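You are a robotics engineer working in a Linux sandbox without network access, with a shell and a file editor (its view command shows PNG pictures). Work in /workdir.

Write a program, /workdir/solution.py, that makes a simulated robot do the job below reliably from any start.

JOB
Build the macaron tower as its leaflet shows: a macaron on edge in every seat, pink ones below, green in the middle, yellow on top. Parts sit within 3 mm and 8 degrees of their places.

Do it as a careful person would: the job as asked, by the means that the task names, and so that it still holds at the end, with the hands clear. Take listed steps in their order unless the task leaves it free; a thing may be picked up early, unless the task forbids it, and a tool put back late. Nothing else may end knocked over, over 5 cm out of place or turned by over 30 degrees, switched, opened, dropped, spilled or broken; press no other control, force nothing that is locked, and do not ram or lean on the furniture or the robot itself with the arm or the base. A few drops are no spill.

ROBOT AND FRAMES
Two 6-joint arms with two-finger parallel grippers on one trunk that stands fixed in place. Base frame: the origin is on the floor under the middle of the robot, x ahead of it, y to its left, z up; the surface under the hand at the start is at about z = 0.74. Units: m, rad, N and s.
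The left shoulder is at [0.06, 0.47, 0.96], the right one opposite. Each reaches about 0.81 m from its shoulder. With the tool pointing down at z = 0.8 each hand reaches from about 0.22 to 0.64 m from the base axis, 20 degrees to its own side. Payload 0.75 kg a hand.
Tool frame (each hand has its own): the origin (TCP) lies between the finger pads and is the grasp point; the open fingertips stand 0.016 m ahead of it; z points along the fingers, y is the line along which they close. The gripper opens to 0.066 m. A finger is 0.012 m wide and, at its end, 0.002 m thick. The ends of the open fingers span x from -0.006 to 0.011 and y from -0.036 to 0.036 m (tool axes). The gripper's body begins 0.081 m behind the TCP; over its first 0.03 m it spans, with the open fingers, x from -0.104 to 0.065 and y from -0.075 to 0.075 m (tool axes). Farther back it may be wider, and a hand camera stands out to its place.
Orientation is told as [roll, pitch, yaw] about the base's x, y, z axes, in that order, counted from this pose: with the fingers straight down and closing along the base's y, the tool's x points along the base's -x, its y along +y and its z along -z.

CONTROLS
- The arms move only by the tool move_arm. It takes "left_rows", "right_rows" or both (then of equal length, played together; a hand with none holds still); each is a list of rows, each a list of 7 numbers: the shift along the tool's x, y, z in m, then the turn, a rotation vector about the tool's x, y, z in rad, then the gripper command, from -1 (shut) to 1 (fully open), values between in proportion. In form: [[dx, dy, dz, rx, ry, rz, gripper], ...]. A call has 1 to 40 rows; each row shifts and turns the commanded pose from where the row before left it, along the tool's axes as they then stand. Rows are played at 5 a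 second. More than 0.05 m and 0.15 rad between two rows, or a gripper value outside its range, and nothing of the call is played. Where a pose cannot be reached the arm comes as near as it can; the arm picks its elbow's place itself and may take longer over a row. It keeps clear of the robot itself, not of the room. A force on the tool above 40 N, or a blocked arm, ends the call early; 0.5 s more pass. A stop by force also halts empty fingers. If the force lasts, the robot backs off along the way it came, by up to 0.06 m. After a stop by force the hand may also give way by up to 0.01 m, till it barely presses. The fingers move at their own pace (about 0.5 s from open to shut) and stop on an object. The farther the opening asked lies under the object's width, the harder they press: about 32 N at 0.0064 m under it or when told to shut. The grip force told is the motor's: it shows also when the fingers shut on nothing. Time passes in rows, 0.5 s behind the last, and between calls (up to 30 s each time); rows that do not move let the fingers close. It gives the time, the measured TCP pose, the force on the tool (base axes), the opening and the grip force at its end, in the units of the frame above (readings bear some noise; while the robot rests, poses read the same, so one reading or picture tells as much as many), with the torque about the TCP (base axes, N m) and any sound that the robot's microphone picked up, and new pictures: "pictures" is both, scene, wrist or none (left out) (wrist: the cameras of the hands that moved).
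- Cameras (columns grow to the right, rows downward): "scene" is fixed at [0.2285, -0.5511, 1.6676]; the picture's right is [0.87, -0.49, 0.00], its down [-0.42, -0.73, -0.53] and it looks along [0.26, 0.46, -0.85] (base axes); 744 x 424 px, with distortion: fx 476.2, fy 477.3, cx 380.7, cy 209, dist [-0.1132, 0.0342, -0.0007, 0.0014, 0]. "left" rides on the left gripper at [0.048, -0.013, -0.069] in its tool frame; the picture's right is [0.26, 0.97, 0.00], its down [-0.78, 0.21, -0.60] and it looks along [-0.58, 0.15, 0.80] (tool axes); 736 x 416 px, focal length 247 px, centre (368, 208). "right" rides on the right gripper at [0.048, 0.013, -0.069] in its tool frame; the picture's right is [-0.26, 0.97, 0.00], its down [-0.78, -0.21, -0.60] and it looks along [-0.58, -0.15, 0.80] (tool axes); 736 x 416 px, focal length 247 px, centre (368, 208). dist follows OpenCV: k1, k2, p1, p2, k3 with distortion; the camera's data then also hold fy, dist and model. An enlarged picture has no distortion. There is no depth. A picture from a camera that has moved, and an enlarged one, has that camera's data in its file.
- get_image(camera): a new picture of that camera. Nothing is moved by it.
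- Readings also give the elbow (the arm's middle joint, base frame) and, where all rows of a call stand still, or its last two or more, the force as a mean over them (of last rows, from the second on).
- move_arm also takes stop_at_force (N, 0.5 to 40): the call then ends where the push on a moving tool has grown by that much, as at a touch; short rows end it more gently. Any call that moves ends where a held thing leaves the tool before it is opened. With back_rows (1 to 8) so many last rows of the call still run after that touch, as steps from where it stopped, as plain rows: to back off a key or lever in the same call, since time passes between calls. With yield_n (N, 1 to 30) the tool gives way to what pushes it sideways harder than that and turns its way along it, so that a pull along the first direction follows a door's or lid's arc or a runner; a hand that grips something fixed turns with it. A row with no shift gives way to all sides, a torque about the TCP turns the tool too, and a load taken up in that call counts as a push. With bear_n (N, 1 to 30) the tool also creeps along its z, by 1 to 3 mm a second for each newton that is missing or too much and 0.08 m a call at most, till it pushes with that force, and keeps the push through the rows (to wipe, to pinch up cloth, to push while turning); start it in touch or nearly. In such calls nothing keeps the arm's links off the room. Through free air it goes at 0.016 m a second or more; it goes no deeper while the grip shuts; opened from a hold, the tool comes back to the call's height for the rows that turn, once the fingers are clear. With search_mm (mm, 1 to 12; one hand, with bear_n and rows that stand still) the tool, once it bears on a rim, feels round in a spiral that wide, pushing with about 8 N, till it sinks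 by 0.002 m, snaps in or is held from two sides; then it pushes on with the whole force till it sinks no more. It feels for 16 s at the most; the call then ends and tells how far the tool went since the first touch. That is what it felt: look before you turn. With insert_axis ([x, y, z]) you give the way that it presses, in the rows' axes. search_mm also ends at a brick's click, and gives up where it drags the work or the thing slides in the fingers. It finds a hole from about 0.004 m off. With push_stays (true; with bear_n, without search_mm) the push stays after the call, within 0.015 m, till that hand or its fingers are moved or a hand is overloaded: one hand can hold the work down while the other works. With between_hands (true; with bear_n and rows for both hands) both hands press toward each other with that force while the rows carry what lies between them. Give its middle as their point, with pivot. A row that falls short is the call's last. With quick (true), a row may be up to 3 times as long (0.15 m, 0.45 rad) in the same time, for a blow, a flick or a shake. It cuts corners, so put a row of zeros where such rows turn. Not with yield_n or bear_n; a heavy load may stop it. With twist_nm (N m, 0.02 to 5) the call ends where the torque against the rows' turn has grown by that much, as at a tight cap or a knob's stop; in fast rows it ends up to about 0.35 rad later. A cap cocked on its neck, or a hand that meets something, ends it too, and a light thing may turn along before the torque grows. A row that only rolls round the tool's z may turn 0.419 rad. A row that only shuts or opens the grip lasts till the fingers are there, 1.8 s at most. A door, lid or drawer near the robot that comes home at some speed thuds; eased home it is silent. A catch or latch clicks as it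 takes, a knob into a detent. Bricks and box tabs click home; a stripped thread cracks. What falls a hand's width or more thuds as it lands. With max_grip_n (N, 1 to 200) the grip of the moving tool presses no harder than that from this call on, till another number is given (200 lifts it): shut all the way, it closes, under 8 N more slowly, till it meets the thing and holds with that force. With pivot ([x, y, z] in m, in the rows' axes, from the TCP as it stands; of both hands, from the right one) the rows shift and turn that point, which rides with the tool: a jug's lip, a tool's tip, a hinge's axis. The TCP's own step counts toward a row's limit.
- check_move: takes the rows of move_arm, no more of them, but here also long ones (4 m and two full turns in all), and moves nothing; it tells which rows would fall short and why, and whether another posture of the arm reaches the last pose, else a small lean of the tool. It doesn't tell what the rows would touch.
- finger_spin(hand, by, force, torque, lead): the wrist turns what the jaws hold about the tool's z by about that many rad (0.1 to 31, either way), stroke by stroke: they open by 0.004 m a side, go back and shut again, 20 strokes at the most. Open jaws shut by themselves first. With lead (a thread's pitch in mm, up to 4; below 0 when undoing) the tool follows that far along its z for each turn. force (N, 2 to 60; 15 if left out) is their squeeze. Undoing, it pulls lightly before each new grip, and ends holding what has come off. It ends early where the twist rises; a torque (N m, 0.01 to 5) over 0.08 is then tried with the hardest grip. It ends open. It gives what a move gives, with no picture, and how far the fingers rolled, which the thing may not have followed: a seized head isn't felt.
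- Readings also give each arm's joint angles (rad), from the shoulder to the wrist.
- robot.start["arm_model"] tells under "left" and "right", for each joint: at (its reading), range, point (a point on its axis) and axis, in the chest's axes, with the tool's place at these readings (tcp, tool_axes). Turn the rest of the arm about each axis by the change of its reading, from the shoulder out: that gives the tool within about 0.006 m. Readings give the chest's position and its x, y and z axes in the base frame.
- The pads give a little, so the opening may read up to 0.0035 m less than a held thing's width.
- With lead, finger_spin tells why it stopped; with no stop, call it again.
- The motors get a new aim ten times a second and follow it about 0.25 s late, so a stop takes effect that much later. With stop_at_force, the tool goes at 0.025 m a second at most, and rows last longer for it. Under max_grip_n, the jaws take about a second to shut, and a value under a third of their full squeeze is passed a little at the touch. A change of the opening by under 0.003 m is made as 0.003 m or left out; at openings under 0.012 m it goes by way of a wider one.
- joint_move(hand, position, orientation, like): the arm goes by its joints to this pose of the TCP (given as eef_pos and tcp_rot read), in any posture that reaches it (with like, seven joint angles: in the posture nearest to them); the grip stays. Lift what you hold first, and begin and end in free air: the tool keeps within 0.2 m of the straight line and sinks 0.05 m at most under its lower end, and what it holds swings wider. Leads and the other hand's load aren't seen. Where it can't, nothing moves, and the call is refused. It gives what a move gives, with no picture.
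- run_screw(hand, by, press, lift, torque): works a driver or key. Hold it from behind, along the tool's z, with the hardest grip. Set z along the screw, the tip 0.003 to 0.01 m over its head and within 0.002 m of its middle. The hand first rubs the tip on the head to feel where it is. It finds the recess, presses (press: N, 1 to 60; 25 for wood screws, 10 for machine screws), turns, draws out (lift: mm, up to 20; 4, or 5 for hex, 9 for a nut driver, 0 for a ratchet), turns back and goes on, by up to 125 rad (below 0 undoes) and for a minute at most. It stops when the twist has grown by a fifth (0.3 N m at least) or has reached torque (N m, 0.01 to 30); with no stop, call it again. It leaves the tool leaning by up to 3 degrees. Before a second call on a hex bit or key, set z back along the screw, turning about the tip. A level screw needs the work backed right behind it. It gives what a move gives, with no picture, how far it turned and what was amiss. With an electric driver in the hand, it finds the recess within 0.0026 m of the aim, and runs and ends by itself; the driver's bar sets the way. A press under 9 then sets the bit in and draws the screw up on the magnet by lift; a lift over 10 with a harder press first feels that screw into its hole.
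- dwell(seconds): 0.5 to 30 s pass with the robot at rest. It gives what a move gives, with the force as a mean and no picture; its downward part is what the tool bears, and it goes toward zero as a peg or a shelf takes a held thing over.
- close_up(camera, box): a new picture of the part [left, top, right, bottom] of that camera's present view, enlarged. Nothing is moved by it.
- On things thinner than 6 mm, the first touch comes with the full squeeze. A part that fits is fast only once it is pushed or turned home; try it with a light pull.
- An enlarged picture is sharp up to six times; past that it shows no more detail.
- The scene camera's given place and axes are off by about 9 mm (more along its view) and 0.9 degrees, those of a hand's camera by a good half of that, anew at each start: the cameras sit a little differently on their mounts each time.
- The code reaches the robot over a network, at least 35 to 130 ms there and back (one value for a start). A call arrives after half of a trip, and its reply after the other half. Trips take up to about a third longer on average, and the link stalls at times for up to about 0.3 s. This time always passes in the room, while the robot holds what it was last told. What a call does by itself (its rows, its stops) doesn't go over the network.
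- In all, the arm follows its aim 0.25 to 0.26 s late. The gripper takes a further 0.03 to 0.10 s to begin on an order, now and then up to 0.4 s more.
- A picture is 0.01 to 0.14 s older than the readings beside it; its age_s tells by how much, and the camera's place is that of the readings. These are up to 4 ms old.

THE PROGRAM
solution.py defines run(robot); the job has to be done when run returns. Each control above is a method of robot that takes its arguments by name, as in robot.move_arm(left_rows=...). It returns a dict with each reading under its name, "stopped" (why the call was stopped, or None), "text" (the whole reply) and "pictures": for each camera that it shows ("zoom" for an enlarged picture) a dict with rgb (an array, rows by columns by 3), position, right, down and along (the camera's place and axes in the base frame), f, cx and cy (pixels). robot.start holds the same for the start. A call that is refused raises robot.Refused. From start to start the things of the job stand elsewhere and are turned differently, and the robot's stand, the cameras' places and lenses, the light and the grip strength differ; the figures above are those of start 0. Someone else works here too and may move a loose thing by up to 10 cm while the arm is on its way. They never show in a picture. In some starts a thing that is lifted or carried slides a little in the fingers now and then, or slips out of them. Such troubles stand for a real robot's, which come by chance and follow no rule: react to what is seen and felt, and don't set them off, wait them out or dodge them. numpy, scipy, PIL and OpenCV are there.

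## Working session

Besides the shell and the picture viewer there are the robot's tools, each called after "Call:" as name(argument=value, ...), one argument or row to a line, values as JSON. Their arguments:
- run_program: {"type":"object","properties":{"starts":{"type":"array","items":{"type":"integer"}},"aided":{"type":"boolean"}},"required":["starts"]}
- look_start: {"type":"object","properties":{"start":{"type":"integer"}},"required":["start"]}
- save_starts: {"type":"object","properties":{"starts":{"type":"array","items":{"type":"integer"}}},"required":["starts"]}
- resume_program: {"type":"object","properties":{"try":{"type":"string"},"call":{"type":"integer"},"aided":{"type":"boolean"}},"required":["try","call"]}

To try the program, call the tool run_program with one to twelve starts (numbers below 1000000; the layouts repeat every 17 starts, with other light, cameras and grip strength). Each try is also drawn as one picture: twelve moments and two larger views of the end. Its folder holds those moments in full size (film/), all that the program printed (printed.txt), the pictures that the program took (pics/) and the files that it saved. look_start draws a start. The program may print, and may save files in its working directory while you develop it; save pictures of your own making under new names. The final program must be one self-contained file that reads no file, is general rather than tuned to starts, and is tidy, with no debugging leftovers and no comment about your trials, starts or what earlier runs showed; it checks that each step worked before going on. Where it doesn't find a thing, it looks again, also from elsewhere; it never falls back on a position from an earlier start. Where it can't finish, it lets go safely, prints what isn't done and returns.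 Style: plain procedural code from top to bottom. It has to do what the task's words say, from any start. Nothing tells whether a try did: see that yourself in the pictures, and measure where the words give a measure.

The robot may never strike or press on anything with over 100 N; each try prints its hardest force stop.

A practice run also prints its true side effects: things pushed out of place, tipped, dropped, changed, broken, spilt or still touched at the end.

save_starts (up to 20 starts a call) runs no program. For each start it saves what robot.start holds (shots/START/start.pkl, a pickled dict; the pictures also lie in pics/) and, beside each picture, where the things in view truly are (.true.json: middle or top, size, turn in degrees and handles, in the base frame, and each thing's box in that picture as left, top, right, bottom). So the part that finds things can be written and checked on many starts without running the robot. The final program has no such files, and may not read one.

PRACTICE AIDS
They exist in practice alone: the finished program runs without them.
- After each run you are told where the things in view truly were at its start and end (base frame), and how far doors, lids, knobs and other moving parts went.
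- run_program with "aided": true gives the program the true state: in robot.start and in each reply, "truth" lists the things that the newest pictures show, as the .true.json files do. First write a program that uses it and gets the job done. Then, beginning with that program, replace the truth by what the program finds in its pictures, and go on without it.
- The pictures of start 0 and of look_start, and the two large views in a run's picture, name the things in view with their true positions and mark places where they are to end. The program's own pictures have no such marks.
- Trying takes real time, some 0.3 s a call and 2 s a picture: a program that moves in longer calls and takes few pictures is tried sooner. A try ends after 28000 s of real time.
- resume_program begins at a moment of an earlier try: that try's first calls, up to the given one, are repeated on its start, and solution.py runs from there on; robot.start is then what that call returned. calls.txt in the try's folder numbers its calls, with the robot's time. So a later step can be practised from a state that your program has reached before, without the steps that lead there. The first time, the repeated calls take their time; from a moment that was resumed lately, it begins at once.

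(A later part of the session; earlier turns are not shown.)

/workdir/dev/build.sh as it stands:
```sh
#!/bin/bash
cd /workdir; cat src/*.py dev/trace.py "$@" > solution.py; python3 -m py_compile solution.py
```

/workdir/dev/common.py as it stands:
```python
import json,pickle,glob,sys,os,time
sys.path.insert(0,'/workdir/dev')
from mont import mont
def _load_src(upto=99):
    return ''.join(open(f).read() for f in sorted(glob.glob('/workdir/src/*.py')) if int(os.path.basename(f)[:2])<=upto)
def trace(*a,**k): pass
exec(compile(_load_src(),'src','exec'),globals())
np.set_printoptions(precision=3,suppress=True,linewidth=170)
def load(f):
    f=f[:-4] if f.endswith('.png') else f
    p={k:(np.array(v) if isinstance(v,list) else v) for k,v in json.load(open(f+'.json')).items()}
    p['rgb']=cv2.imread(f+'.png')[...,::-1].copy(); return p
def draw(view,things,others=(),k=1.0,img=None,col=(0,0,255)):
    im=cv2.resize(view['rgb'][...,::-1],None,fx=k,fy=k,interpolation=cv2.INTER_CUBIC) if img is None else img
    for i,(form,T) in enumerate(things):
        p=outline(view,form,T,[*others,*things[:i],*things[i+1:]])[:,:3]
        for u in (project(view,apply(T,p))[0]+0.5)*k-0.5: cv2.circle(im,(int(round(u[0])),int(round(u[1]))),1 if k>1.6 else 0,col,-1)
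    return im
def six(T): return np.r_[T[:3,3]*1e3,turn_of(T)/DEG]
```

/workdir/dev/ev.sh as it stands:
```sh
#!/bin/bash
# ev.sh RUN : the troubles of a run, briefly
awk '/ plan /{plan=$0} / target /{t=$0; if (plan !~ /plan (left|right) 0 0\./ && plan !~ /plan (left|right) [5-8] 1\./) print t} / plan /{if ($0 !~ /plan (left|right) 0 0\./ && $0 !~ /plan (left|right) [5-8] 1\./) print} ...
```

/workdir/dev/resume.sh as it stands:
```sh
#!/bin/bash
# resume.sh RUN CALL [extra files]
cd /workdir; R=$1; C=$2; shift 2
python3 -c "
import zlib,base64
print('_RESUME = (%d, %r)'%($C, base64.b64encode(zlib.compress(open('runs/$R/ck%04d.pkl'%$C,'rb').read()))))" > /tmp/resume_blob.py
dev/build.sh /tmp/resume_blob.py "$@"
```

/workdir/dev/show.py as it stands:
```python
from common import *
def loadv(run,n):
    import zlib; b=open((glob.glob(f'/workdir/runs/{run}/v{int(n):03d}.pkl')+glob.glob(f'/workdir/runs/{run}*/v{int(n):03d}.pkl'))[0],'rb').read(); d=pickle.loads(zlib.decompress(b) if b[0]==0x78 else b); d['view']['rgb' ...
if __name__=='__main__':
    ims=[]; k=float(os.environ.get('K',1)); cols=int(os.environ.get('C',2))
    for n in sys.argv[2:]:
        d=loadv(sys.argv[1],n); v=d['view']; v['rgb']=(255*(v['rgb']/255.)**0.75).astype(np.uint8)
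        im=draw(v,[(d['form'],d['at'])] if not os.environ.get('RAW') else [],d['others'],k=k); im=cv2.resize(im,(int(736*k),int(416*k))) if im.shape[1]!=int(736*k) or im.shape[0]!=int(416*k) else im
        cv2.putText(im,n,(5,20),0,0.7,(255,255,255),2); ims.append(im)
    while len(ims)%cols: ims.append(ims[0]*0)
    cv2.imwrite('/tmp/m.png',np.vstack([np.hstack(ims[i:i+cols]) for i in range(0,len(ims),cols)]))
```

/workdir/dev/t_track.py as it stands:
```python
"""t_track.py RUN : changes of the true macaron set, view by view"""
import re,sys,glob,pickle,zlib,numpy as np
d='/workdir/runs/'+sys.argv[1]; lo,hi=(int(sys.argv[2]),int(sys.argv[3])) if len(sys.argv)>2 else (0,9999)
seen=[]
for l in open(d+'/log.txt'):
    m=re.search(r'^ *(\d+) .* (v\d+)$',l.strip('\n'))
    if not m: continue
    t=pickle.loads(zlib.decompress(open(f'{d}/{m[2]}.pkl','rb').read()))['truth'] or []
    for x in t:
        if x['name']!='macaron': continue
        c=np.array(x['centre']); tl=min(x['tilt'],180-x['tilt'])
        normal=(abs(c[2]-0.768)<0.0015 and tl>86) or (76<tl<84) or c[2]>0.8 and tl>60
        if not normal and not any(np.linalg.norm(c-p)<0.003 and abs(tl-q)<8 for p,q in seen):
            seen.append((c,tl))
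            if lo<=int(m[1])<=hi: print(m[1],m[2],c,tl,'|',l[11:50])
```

Call:
resume_program(
  try="032_start48",
  call=790,
  aided=true,
)

```text
start 48: the program ran to its end; ended at 1526 s after 84 calls; force stops 0; side effects: none; picture: runs/033_start48/film.png
truly, at the start (base frame, m): tower base middle [0.513, 0.128, 0.78], turned -105.0 degrees; middle tier middle [0.727, 0.387, 0.774], turned 101.0 degrees; top tier middle [0.613, -0.158, 0.779], turned 1.0 degrees; macaron middle [0.444, 0.44, 0.768], turned 172.0 degrees; macaron middle [0.43, 0.337, 0.768], turned 172.0 degrees; macaron middle [0.482, 0.382, 0.768], turned 172.0 degrees; macaron middle [0.535, 0.428, 0.768], turned 172.0 degrees; macaron middle [0.528, 0.376, 0.768], turned 172.0 degrees; macaron middle [0.413, -0.134, 0.768], turned -173.0 degrees; macaron middle [0.452, -0.076, 0.768], turned -173.0 degrees; macaron middle [0.465, -0.18, 0.768], turned -173.0 degrees; macaron middle [0.51, -0.174, 0.768], turned -173.0 degrees; macaron middle [0.437, 0.388, 0.768], turned 172.0 degrees; macaron middle [0.475, 0.331, 0.768], turned 172.0 degrees; macaron middle [0.521, 0.325, 0.768], turned 172.0 degrees; macaron middle [0.406, -0.082, 0.768], turned -173.0 degrees
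truly, at the end (base frame, m): tower base middle [0.344, 0.075, 0.78], turned -108.0 degrees; middle tier middle [0.343, 0.074, 0.842], turned 132.0 degrees; top tier middle [0.343, 0.074, 0.903], turned 10.0 degrees; macaron middle [0.302, 0.141, 0.779], turned 112.0 degrees; macaron middle [0.354, 0.152, 0.778], turned 82.0 degrees; macaron middle [0.401, 0.127, 0.778], turned 39.0 degrees; macaron middle [0.27, 0.099, 0.778], turned 162.0 degrees; macaron middle [0.307, 0.006, 0.778], turned -118.0 degrees; macaron middle [0.271, 0.045, 0.779], turned 153.0 degrees; macaron middle [0.36, 0.125, 0.835], turned 120.0 degrees; macaron middle [0.307, 0.114, 0.834], turned 132.0 degrees; macaron middle [0.291, 0.063, 0.834], turned 130.0 degrees; macaron middle [0.367, 0.095, 0.89], turned 40.0 degrees; macaron middle [0.349, 0.043, 0.891], turned -25.0 degrees; macaron middle [0.314, 0.085, 0.891], turned 75.0 degrees; chocolate fence middle [0.472, -0.398, 0.764], turned -90.0 degrees
The tower is built.
real 1828 s, cpu 58 s
```

```bash
cd /workdir && dev/ev.sh 033_start48; tail -5 runs/033_start48/log.txt | cut -c1-250; dev/resume.sh 032_start49 614
```

```text
 790    0s plan right 10 3.097 
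 806 1399s target stray macaron 0 3.223 
         ?? [0.302, -0.128, 0.751] 108.0 tilt 180
 829 1429s STRAY? [ 0.295 -0.123  0.753] [-0. -0.  1.] [0.03  0.002] 0.8553 0.8553 v012
 829 1429s plan right 2 2.925 
 849 1472s target top tier 1 1.755 
   true middle tier [0.343, 0.074, 0.842] 132.0 0
   true top tier [0.343, 0.074, 0.903] 10.0 0
   TRUE macarons 14 ['b 0.7/80', 'b 0.8/80', 'b 0.8/80', 'b 0.9/80', 'b 1.0/80', 'b 1.3/80', 'b 1.5/80', 'm 0.8/80', 'm 0.9/80', 'm 1.2/80', 'm 1.4/80', 't 1.0/80', 't 1.1/80', 't 1.6/80']
The tower is built.
real 1828 s, cpu 58 s
```

Call:
resume_program(
  try="032_start49",
  call=614,
  aided=true,
)

```text
start 49: the program ran to its end; ended at 2493 s after 943 calls; force stops 2, the hardest at 40 N; side effects: none; picture: runs/034_start49/film.png
truly, at the start (base frame, m): tower base middle [0.498, 0.001, 0.78], turned -79.0 degrees; middle tier middle [0.625, 0.284, 0.774], turned 35.0 degrees; top tier middle [0.637, -0.263, 0.779], turned 15.0 degrees; macaron middle [0.384, 0.335, 0.768], turned 158.0 degrees; macaron middle [0.346, 0.239, 0.768], turned 158.0 degrees; macaron middle [0.408, 0.27, 0.768], turned 158.0 degrees; macaron middle [0.47, 0.301, 0.768], turned 158.0 degrees; macaron middle [0.45, 0.253, 0.768], turned 158.0 degrees; macaron middle [0.424, -0.24, 0.768], turned 169.0 degrees; macaron middle [0.479, -0.198, 0.768], turned 169.0 degrees; macaron middle [0.459, -0.3, 0.768], turned 169.0 degrees; macaron middle [0.504, -0.309, 0.768], turned 169.0 degrees; macaron middle [0.365, 0.287, 0.768], turned 158.0 degrees; macaron middle [0.388, 0.222, 0.768], turned 158.0 degrees; macaron middle [0.431, 0.204, 0.768], turned 158.0 degrees; macaron middle [0.434, -0.189, 0.768], turned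 169.0 degrees
truly, at the end (base frame, m): tower base middle [0.34, 0.0, 0.78], turned -79.0 degrees; middle tier middle [0.34, 0.0, 0.842], turned -79.0 degrees; top tier middle [0.34, 0.001, 0.903], turned 41.0 degrees; macaron middle [0.312, 0.072, 0.778], turned 111.0 degrees; macaron middle [0.365, 0.073, 0.778], turned 71.0 degrees; macaron middle [0.406, 0.04, 0.779], turned 116.0 degrees; macaron middle [0.416, -0.012, 0.779], turned -36.0 degrees; macaron middle [0.272, 0.037, 0.779], turned 126.0 degrees; macaron middle [0.342, -0.078, 0.778], turned -89.0 degrees; macaron middle [0.391, -0.058, 0.779], turned -58.0 degrees; macaron middle [0.291, -0.061, 0.778], turned -129.0 degrees; macaron middle [0.264, -0.016, 0.779], turned -64.0 degrees; macaron middle [0.38, 0.035, 0.834], turned 138.0 degrees; macaron middle [0.33, 0.053, 0.834], turned 163.0 degrees; macaron middle [0.289, 0.017, 0.834], turned 160.0 degrees; macaron middle [0.3, -0.035, 0.834], turned -139.0 degrees
The tower is built.
real 3164 s, cpu 459 s
```

```bash
cd /workdir && dev/ev.sh 034_start49 | cut -c1-130; grep -n "force" runs/034_start49/log.txt | cut -c1-200; tail -4 runs/034_start49/log.txt | cut -c1-250; cd dev; python3 t_track.py 034_start49
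```

```text
 614    0s plan right 2 4.155 
 630 1052s target stray macaron 0 3.086 
         ?? [0.55, -0.05, 0.751] -145.0 tilt 0
 667 1095s STRAY? [ 0.55  -0.051  0.745] [0. 0. 1.] [ 0.03  -0.006] 0.6648 0.6648 v014
 667 1095s plan right 2 4.745 
 685 1127s target stray macaron 0 3.743 
         ?? [0.307, -0.259, 0.751] -27.0 tilt 0
 706 1153s STRAY? [ 0.308 -0.262  0.752] [-0. -0.  1.] [0.03  0.001] 0.7631 0.7631 v024
 706 1153s plan right 2 5.356 
 726 1192s target stray macaron 0 4.278 
         ?? [0.551, -0.05, 0.751] 98.0 tilt 0
 756 1225s STRAY? [ 0.55  -0.05   0.746] [0. 0. 1.] [ 0.03  -0.006] 0.6766 0.6766 v037
 756 1225s plan left 3 5.827 
 781 1271s target rack 7 3.103 
 925 1507s !!! stopped in row 1 (left hand): the held thing left the tool; the commanded pose is now the measured one ['stopped in
 934 1515s STRAY? [0.366 0.288 0.773] [-0.276  0.157  0.948] [0.001 0.018] 0.8785 0.6725 v093
 934 1515s plan left 9 1.968 
 968 1563s BLOCKED [23.0 -3.5 -14.8 | -0.0 -0.7 -0.2] 
 972 1568s BLOCKED [21.4 -3.3 -15.5 | -0.0 -0.9 0.1] 
 975 1569s TAKE FAILED 
 975 1569s plan left 4 2.273 
 982 1589s TAKE FAILED 
 989 1598s STRAY? [0.367 0.288 0.773] [-0.152  0.183  0.971] [0.001 0.019] 0.878 0.701 v111
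 989 1598s plan left 9 2.033 
1037 1662s BLOCKED [21.4 -3.2 -14.0 | 0.3 -0.5 -0.1] 
1041 1667s !!! stopped in row 4 (left hand): the force on the tool passed its limit at 40 N (the readings are from after the stop)
1041 1667s BLOCKED [22.9 -4.2 -15.3 | 0.1 -0.5 -0.1] 
1044 1668s TAKE FAILED 
1044 1668s plan left 4 2.354 
1053 1690s TAKE FAILED 
1060 1699s STRAY? [0.366 0.289 0.772] [-0.182  0.169  0.969] [0.001 0.018] 0.8756 0.6976 v130
1060 1699s plan left 9 2.002 
1104 1760s !!! stopped in row 4 (left hand): the force on the tool passed its limit at 40 N (the readings are from after the stop)
1104 1760s BLOCKED [24.9 -4.3 -17.1 | -0.1 -1.2 -0.1] 
1113 1769s TAKE FAILED 
1113 1769s plan left 4 2.3 
1133 1802s !!! None ["left hand out of reach, approached as far as the arm can: row 1 (row 1: the arm would meet the robot's body;
1133 1802s TAKE FAILED 
1133 1802s plan left 8 2.419 
1135 1812s !!! None ["left hand out of reach, approached as far as the arm can: row 4 (row 4: the arm would meet the robot's body;
1137 1814s !!! None ["left hand out of reach, approached as far as the arm can: row 3 (row 3: the arm would meet the robot's body;
1137 1814s TAKE FAILED 
1137 1814s plan left 3 2.483 
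1164 1857s BLOCKED [-9.9 3.1 -4.7 | -0.4 -1.0 2.3] 
1177 1871s BLOCKED [-10.1 2.9 -4.2 | -0.6 -1.1 1.8] 
1180 1872s TAKE FAILED 
1180 1872s plan left 2 2.476 
1196 1906s target middle tier 2 1.573 
316:1041 1667s !!! stopped in row 4 (left hand): the force on the tool passed its limit at 40 N (the readings are from after the stop); the commanded pose is now the measured one ['stops so far: 1, th
398:1104 1760s !!! stopped in row 4 (left hand): the force on the tool passed its limit at 40 N (the readings are from after the stop); the commanded pose is now the measured one ['stops so far: 2, th
   true top tier [0.34, 0.001, 0.903] 41.0 0
   TRUE macarons 13 ['b 0.7/80', 'b 1.0/80', 'b 1.3/80', 'b 1.3/80', 'b 1.4/80', 'b 1.4/80', 'b 1.4/80', 'b 1.5/80', 'b 1.6/80', 'm 0.8/80', 'm 1.0/80', 'm 1.4/80', 'm 1.4/80']
The tower is built.
real 3164 s, cpu 459 s
617 v001 [ 0.374 -0.197  0.751] 0 | look rack [-8.4 -5.7 2.2 | -2.0 1.9 -0.
632 v005 [ 0.514 -0.084  0.88 ] 3 | held [0.3 -1.0 -1.4 | 1.5 -0.0 -0.1] [ 
634 v006 [ 0.543 -0.057  0.785] 2 | held [0.4 0.1 -0.6 | -1.9 0.0 -0.9] [ 0
641 v007 [ 0.55  -0.054  0.785] 3 | held [0.2 -0.0 0.6 | 1.8 0.0 1.3] [ 0.0
648 v008 [ 0.55  -0.051  0.789] 3 | held [0.2 0.0 0.1 | -0.1 0.0 -0.0] [ 0.
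666 v010 [ 0.55  -0.05   0.751] 0 | look base [-9.0 -3.5 -13.0 | -0.7 -0.0 
687 v018 [ 0.345 -0.263  0.882] 4 | held [-0.0 0.2 1.6 | -0.2 -0.0 2.1] [0.
689 v019 [ 0.3   -0.254  0.784] 2 | held [0.0 -0.1 -0.1 | -0.2 0.0 -0.2] [ 
694 v020 [ 0.3   -0.251  0.781] 2 | held [0.0 -0.0 -0.0 | 0.0 0.0 0.1] [ 0.
705 v021 [ 0.307 -0.259  0.751] 0 | look base [-3.9 -1.5 -9.1 | -1.4 1.2 1.
730 v030 [ 0.546 -0.055  0.782] 2 | held [0.5 0.1 -0.6 | -2.0 -0.0 -0.6] [ 
792 v046 [0.455 0.248 0.792] 89 | look rack [-0.2 0.2 -0.6 | 0.3 0.0 0.0]
933 v090 [0.367 0.288 0.767] 22 | look base [13.1 -17.8 -3.2 | -0.4 -0.5 
967 v102 [0.428 0.318 0.769] 74 | stray [-0.0 -0.0 0.1 | 2.4 -0.0 -1.2] 0
1142 v146 [0.357 0.309 0.769] 10 | look rack [-20.6 13.3 -2.0 | 2.6 1.0 1.
```

```bash
cd /workdir && sed -n '/^ 934/,/^ 989/p' runs/034_start49/log.txt | cut -c1-130 | head -60; sed -n '/^1113/,/^1180/p' runs/034_start49/log.txt | cut -c1-330 | grep -v "lined\|miss"; cd dev; K=1 python3 show.py 034_start49 93 95 101 103 105 106
```

```text
 934 1515s STRAY? [0.366 0.288 0.773] [-0.276  0.157  0.948] [0.001 0.018] 0.8785 0.6725 v093
 934 1515s seated rack 1 [-0.8 -2.2 5.0 | 7.3 0.0 1.4] 2.9 0.9202 0.2169 v094
 934 1515s ===== green 6 6 1 
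 934 1515s plan left 9 1.968 
 937 1529s look rack [1.9 3.3 0.1 | 1.1 -0.7 -0.0] 0.8211 v095
 938 1529s stray [-0.4 -8.0 -2.0 | 9.5 0.0 1.0] 0.6161 v096
 938 1529s miss [43.1 3.6 -154.4 | 1.8 -9.1 1.7] 
 941 1534s stray [0.6 2.5 0.7 | 5.8 0.0 -1.7] 0.8795 v097
 941 1534s miss [1.9 1.3 -3.2 | -1.3 -5.8 -1.2] 
 943 1538s lined [0.0 -0.8 0.2 | 0.1 0.0 0.0] 
 945 1538s stray [-0.0 -0.5 -0.2 | 5.6 0.0 -2.1] 0.8707 v098
 945 1538s miss [1.5 -1.1 -0.6 | -1.4 -5.6 -1.4] 
 947 1542s lined [-0.9 -0.3 0.2 | -0.1 0.1 -0.1] 
 949 1542s stray [0.0 -0.1 0.1 | 6.0 -0.0 -2.4] 0.8421 v099
 949 1542s miss [0.6 -0.6 -0.2 | -1.7 -5.8 -1.8] 
 953 1548s lined [-0.5 -0.8 0.3 | -0.2 0.1 0.1] 
 955 1548s stray [0.2 -0.1 -0.3 | 5.6 0.0 -2.6] 0.7877 v100
 955 1548s miss [0.5 -1.3 -0.4 | -2.0 -5.5 -1.7] 
 957 1552s lined [-0.3 -0.2 -0.0 | -0.1 -0.3 0.2] 
 959 1552s stray [0.1 -0.9 0.0 | 4.6 -0.0 -2.8] 0.6591 v101
 959 1552s miss [1.4 -0.6 -0.9 | -2.1 -4.9 -1.7] 
 965 1560s lined [1.1 1.1 -0.8 | 0.3 0.0 -0.0] 
 967 1560s stray [-0.0 -0.0 0.1 | 2.4 -0.0 -1.2] 0.6178 v102
 967 1560s miss [1.7 1.0 -0.8 | -0.5 -2.4 -0.9] 
 968 1563s BLOCKED [23.0 -3.5 -14.8 | -0.0 -0.7 -0.2] 
 971 1564s stray [-0.0 0.4 0.1 | -0.1 0.0 0.1] 0.6047 v103
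 971 1564s miss [4.7 0.3 -4.0 | 0.2 -0.4 0.0] 
 972 1568s BLOCKED [21.4 -3.3 -15.5 | -0.0 -0.9 0.1] 
 975 1569s stray [0.2 0.2 0.1 | 0.0 0.0 0.6] 0.6034 v104
 975 1569s TAKE FAILED 
 975 1569s ===== green 6 6 2 
 975 1569s plan left 4 2.273 
 978 1584s look rack [0.9 -2.5 2.5 | -0.8 -0.3 -0.6] 0.6661 v105
 979 1584s stray [-0.4 0.2 3.9 | -9.1 -0.0 2.5] 0.3519 v106
 979 1584s miss [-42.2 0.2 -171.3 | -0.7 9.7 -0.7] 
 982 1589s stray [-3.1 -4.2 5.9 | -2.9 -0.0 4.6] 0.274 v107
 982 1589s TAKE FAILED 
 982 1589s ===== green 6 5 3 
 982 1589s LOST [0.384 0.288 0.782] 
   true tower base [0.34, 0.0, 0.78] -79.0 0
   true middle tier [0.34, 0.0, 0.842] -79.0 0
   true top tier [0.637, -0.263, 0.779] 15.0 0
   TRUE macarons 13 ['b 1.0/80', 'b 1.3/80', 'b 1.3/80', 'b 1.4/80', 'b 1.4/80', 'b 1.5/80', 'b 1.6/80']
 988 1598s look base [2.4 -1.6 -4.0 | -0.2 -0.6 -0.2] 0.6961 v108
 988 1598s look rack [0.3 2.0 3.7 | 0.2 0.3 0.6] 0.7982 v109
 988 1598s patches v110
 989 1598s STRAY? [0.367 0.288 0.773] [-0.152  0.183  0.971] [0.001 0.019] 0.878 0.701 v111
1113 1769s !!! None ['stops so far: 2, the hardest at 40 N'] 
1113 1769s TAKE FAILED 
1113 1769s ===== green 6 6 6 
1113 1769s plan left 4 2.3 
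1114 1776s !!! None ['stops so far: 2, the hardest at 40 N'] 
1115 1778s !!! None ['stops so far: 2, the hardest at 40 N'] 
1116 1779s !!! None ['stops so far: 2, the hardest at 40 N'] 
1117 1784s !!! None ['stops so far: 2, the hardest at 40 N'] 
1118 1784s look rack [2.3 -7.4 2.5 | -1.2 -0.6 -0.8] 0.6819 v142
1119 1784s stray [-4.9 0.6 0.4 | 1.7 -0.0 10.8] 0.3965 v143
1120 1789s !!! None ['stops so far: 2, the hardest at 40 N'] 
1122 1789s stray [1.8 -4.3 0.4 | 9.6 0.1 21.0] 0.579 v144
1123 1793s !!! None ['stops so far: 2, the hardest at 40 N'] 
1124 1794s !!! None ['stops so far: 2, the hardest at 40 N'] 
1125 1795s !!! None ['stops so far: 2, the hardest at 40 N'] 
1126 1796s !!! None ['stops so far: 2, the hardest at 40 N'] 
1127 1797s !!! None ['stops so far: 2, the hardest at 40 N'] 
1128 1798s !!! None ['stops so far: 2, the hardest at 40 N'] 
1130 1798s stray [0.6 -1.7 0.3 | 1.9 -0.0 3.2] 0.6664 v145
1131 1801s !!! None ['stops so far: 2, the hardest at 40 N'] 
1132 1802s !!! None ['stops so far: 2, the hardest at 40 N'] 
1133 1802s !!! None ["left hand out of reach, approached as far as the arm can: row 1 (row 1: the arm would meet the robot's body; short by 0.006 m and 0.017 rad)", 'stops so far: 2, the hardest at 40 N'] 
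1133 1802s TAKE FAILED 
1133 1802s ===== green 6 6 7 
1133 1802s plan left 8 2.419 
1134 1811s !!! None ['stops so far: 2, the hardest at 40 N'] 
1135 1812s !!! None ["left hand out of reach, approached as far as the arm can: row 4 (row 4: the arm would meet the robot's body; short by 0.011 m and 0.07 rad)", 'stops so far: 2, the hardest at 40 N'] 
1136 1812s anchor refused 
1137 1814s !!! None ["left hand out of reach, approached as far as the arm can: row 3 (row 3: the arm would meet the robot's body; short by 0.005 m and 0.035 rad)", 'stops so far: 2, the hardest at 40 N'] 
1137 1814s TAKE FAILED 
1137 1814s ===== green 6 6 8 
1137 1814s plan left 3 2.483 
1138 1823s !!! None ['stops so far: 2, the hardest at 40 N'] 
1139 1826s !!! None ['stops so far: 2, the hardest at 40 N'] 
1140 1827s !!! None ['stops so far: 2, the hardest at 40 N'] 
1141 1833s !!! None ['stops so far: 2, the hardest at 40 N'] 
1142 1833s look rack [-20.6 13.3 -2.0 | 2.6 1.0 1.1] 0.7271 v146
1143 1833s stray [10.4 -0.2 -12.1 | -12.3 -0.0 -5.9] 0.4887 v147
1144 1837s !!! None ['stops so far: 2, the hardest at 40 N'] 
1146 1837s stray [-2.8 -0.9 -4.9 | -16.3 -0.0 -6.1] 0.6116 v148
1147 1841s !!! None ['stops so far: 2, the hardest at 40 N'] 
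1148 1842s !!! None ['stops so far: 2, the hardest at 40 N'] 
1149 1843s !!! None ['stops so far: 2, the hardest at 40 N'] 
1150 1844s !!! None ['stops so far: 2, the hardest at 40 N'] 
1151 1845s !!! None ['stops so far: 2, the hardest at 40 N'] 
1152 1846s !!! None ['stops so far: 2, the hardest at 40 N'] 
1154 1846s stray [-1.8 -2.0 0.3 | -2.3 -0.0 -1.0] 0.6395 v149
1155 1848s !!! None ['stops so far: 2, the hardest at 40 N'] 
1156 1850s !!! None ['stops so far: 2, the hardest at 40 N'] 
1157 1850s !!! None ['stops so far: 2, the hardest at 40 N'] 
1158 1851s !!! None ['stops so far: 2, the hardest at 40 N'] 
1159 1852s !!! None ['stops so far: 2, the hardest at 40 N'] 
1160 1853s !!! None ['stops so far: 2, the hardest at 40 N'] 
1162 1853s stray [0.1 -0.1 0.0 | -0.0 -0.0 -0.3] 0.6352 v150
1163 1856s !!! None ['stops so far: 2, the hardest at 40 N'] 
1164 1857s !!! None ['stops so far: 2, the hardest at 40 N'] 
1164 1857s BLOCKED [-9.9 3.1 -4.7 | -0.4 -1.0 2.3] 
1165 1859s !!! None ['stops so far: 2, the hardest at 40 N'] 
1167 1859s stray [0.2 -0.2 0.3 | -0.0 0.0 0.1] 0.6363 v151
1168 1862s !!! None ['stops so far: 2, the hardest at 40 N'] 
1169 1863s !!! None ['stops so far: 2, the hardest at 40 N'] 
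1170 1864s !!! None ['stops so far: 2, the hardest at 40 N'] 
1171 1865s !!! None ['stops so far: 2, the hardest at 40 N'] 
1172 1866s !!! None ['stops so far: 2, the hardest at 40 N'] 
1173 1867s !!! None ['stops so far: 2, the hardest at 40 N'] 
1175 1867s stray [-0.0 -0.0 -0.3 | 0.1 0.0 -0.1] 0.6272 v152
1176 1870s !!! None ['stops so far: 2, the hardest at 40 N'] 
1177 1871s !!! None ['stops so far: 2, the hardest at 40 N'] 
1177 1871s BLOCKED [-10.1 2.9 -4.2 | -0.6 -1.1 1.8] 
1178 1872s !!! None ['stops so far: 2, the hardest at 40 N'] 
1180 1872s stray [0.2 0.2 -0.0 | 0.0 -0.0 0.2] 0.6346 v153
```

View /tmp/m.png

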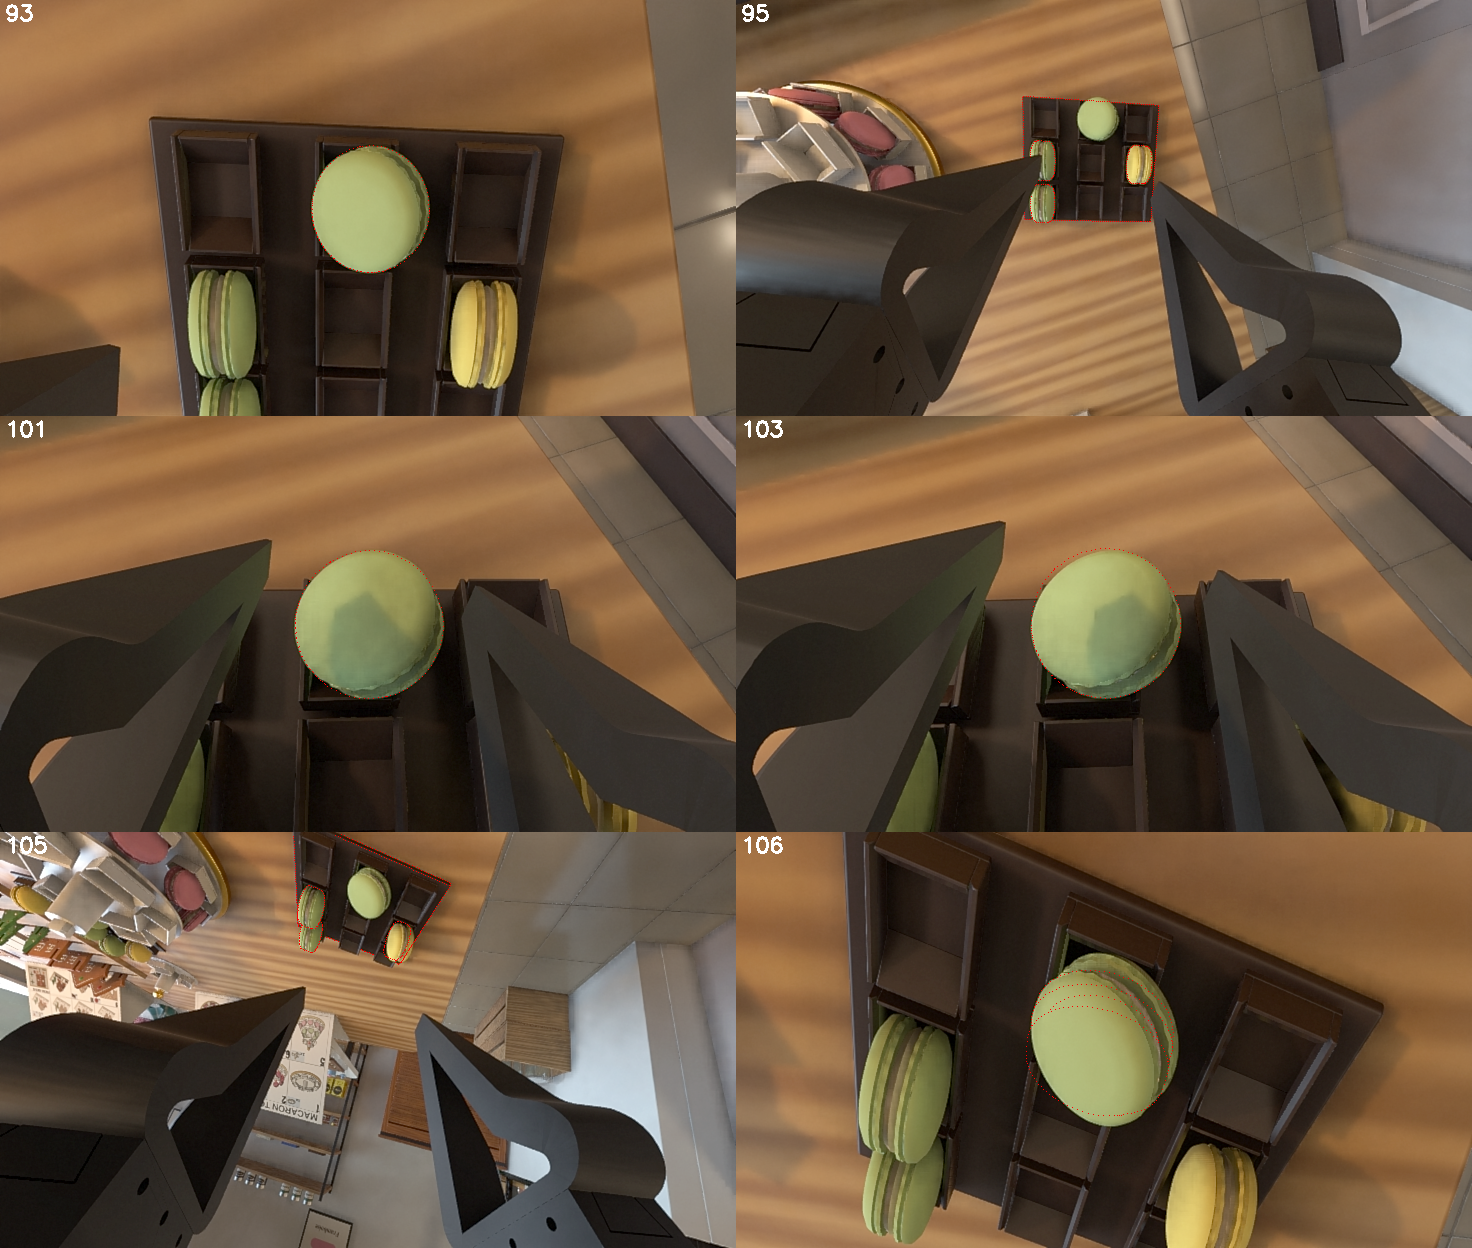

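```bash
cd /workdir && for f in runs/03[2-4]*/log.txt; do awk -v f=$f '/ plan /{h=$5; on=(h>=9 || (h>=1&&h<=3)); if(on) printf "\n%s %s h%s:", substr(f,6,11),$1,h} on&&/ held /{gsub(/[\[\]]/,""); printf " (%s %s %.2f)", $8,$10,$(NF-1)} on&&/ stray \[/{gsub(/[\[\]]/,""); printf " s%.0f/%.0f", $8,$10} on&&/BLOCKED|BADLY|FAILED/{printf " %s",$3} /#####/{on=0}' $f; done | cut -c1-230
```

```text
032_start38 286 h2: s-0/0 s-0/-0 s-0/-0 s-0/-0 (0.8 1.0 0.72) (0.2 -0.5 0.69) (-0.1 0.1 0.69)
032_start38 333 h3: s0/-0 s0/-0 s0/-0 s0/-0 s0/-0 (2.7 -3.3 0.73) (0.0 0.0 0.73) (0.1 -0.1 0.71) (-0.1 0.2 0.71) BLOCKED (-0.1 -0.2 0.70) BLOCKED (-0.0 0.1 0.70) PUT (0.0 0.0 0.73) (0.1 -0.0 0.72) (-0.0 0.2 0.72) (-2.7 -0.5 0.69)
032_start45 248 h11: s4/-1 s1/-1 s2/-0 (4.2 -3.0 0.68) (2.0 -2.0 0.70) (-0.0 -0.6 0.72)
032_start45 289 h3: s0/-0 s0/-0 s0/-0 (1.4 0.7 0.75) (-0.0 -0.0 0.74) (0.0 0.0 0.73)
032_start45 534 h3: s-0/-0 s-0/0 s-0/0 (1.1 -0.2 0.68) (-0.3 0.1 0.73) (0.2 -0.0 0.72)
032_start47 337 h11: s0/-0 s-0/-0 s-0/-0 s-0/-0 (3.7 -1.8 0.82) (0.3 -0.1 0.81) (0.2 0.4 0.82)
032_start47 386 h3: s0/0 s0/-0 s0/-0 s0/-0 (-0.6 -0.1 0.69) (3.3 0.3 0.68) (0.2 0.1 0.70)
032_start47 598 h3: s-0/-0 s-0/-0 s0/-0 (-2.6 -0.0 0.68) (1.0 0.2 0.67) (0.2 0.1 0.69)
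032_start47 868 h3: s0/-0 s0/-0 s0/-0 (-2.0 -0.4 0.70) (3.2 0.2 0.71) (0.1 0.0 0.71)
032_start48 790 h3: s-0/0 s-0/-0 s0/-0 s-0/-0 s-0/-0 s-0/-0 s-0/-0 BLOCKED s-0/-0 s-0/-0 s-0/-0 BLOCKED TAKE
032_start48 861 h10: s-0/0 s0/-0 s-0/0 s0/0 s-0/0 s0/0 BLOCKED s0/-0 s-0/0 BLOCKED s0/0 TAKE
032_start48 910 h9: s0/-0 s-0/-0 s-0/-0 s-0/-0 s-0/-0 s-0/-0 s-0/-0 s-0/-0 s-0/-0 s-0/-0 TAKE
032_start48 987 h10: s-0/0 s0/0 s-0/0 s-0/0 s0/0 s-0/0 (2.4 0.3 0.83) (0.1 -0.2 0.82) (0.2 0.1 0.77) (0.1 0.4 0.78) (0.3 -0.0 0.76)
032_start49 198 h3: s-2/0 s-0/0 s-0/0 s0/0 s-0/0
032_start49 242 h9: s10/6 s2/4 s9/0 s6/0 s3/-0 BLOCKED s1/-0 s1/0 s1/0 s1/-0 s-0/0 TAKE
032_start49 347 h9: s10/6 s2/5 s0/6 s2/2 (-4.6 -19.8 0.69) (-0.9 -0.6 0.69) (-2.0 5.8 0.71) (-2.9 6.2 0.68) (0.7 2.6 0.68)
032_start49 614 h3: s-0/0 s0/0 s0/0 (1.6 -0.7 0.67) (0.1 -0.0 0.68) (-0.1 0.0 0.67) (-0.0 0.0 0.71) BLOCKED (0.1 -0.1 0.67) (-0.0 0.0 0.68) (0.0 0.0 0.68)
032_start49 919 h3: s0/-0 s-0/-0 TAKE
032_start49 933 h3: s11/2 s5/5 TAKE
032_start49 947 h9: s7/-9 s-3/-9 s2/-2
032_start51 522 h3: s0/-0 s0/0 s0/0 (0.0 1.1 0.69) (0.2 -0.3 0.69) (0.1 0.0 0.66)
032_start51 656 h10: s-1/12 s-1/-1 s-1/-0 s1/-1 s-4/-0 s0/0 s0/-2 s1/-2 BLOCKED s-1/2 TAKE
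032_start51 827 h9: s12/-14 s1/-0 s1/-1 BLOCKED s0/0 s1/-1 BLOCKED s0/0 TAKE
032_start51 858 h3: s-0/-2 s-0/0 s-0/0 s-0/0 (-3.8 -3.5 0.66) (0.0 0.0 0.69) (0.0 0.0 0.69)
032_start52 226 h3: s0/0 s0/-0 s0/-0 s0/-0 s0/-0 (-1.3 1.5 0.63) (3.0 0.2 0.67) (0.0 0.1 0.65)
032_start53 126 h10: s0/-0 s-0/0 s-0/-0 ((right the 0.00) PUT
032_start53 164 h10: s-0/0 s-0/-0 s-0/-0 s-0/-0 (-0.9 0.8 0.80) (-1.5 0.9 0.83) (-0.9 -0.8 0.81)
032_start53 707 h10: s0/0 s0/-0 s-0/0 PUT
032_start55 85 h10: s-0/0 s0/0 s-0/0 (-3.3 1.3 0.86) PUT (-0.9 2.7 0.85) (1.2 -0.1 0.86) (2.3 -1.5 0.83) (-2.9 -0.3 0.84) (2.5 0.2 0.85)
033_start48 790 h10: s0/-0 s-0/0 s0/-0 (-1.6 -1.0 0.80) (-0.5 -1.9 0.84) (-0.2 -0.9 0.85)
033_start48 829 h2: s-0/0 s-0/0 s0/0 (-0.4 0.5 0.78) (0.7 0.3 0.76) (-0.1 -0.0 0.79)
034_start49 614 h2: s-0/0 s-0/0 s-0/0 (1.5 -0.1 0.67) (-1.9 -0.9 0.65) (1.8 1.3 0.65) (-0.1 -0.0 0.63) (0.0 0.1 0.62)
034_start49 667 h2: s-0/-0 s-0/-0 s-0/-0 (-0.2 2.1 0.67) (-0.2 -0.2 0.68) (0.0 0.1 0.68)
034_start49 706 h2: s-0/-0 s0/0 s-0/-0 (1.6 0.2 0.67) (-2.0 -0.6 0.65) (1.8 0.8 0.65) (0.2 0.1 0.67)
034_start49 756 h3: s-0/-0 s-0/0 s-0/0 s-0/0 (0.1 0.6 0.67) (1.9 -0.2 0.70) (-0.2 -0.0 0.67)
034_start49 934 h9: s10/1 s6/-2 s6/-2 s6/-2 s6/-3 s5/-3 s2/-1 BLOCKED s-0/0 BLOCKED s0/1 TAKE
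034_start49 989 h9: s3/-6 s3/-3 s2/-4 s2/-4 s2/-5 s1/-5 s1/-5 s1/-0 BLOCKED s1/-0 BLOCKED s1/-0 TAKE
034_start49 1060 h9: s7/-5 s2/-2 s2/-3 s2/-6 s1/-6 s1/-6 s1/-5 s0/-1 BLOCKED s0/-1 TAKE
034_start49 1137 h3: s-12/-6 s-16/-6 s-2/-1 s-0/-0 BLOCKED s-0/0 s0/-0 BLOCKED s0/0 TAKE
034_start49 1180 h2: s2/0 s-1/0 s-0/0 (0.2 0.1 0.71) (-0.1 -0.1 0.76) (-0.2 -0.1 0.77)
```

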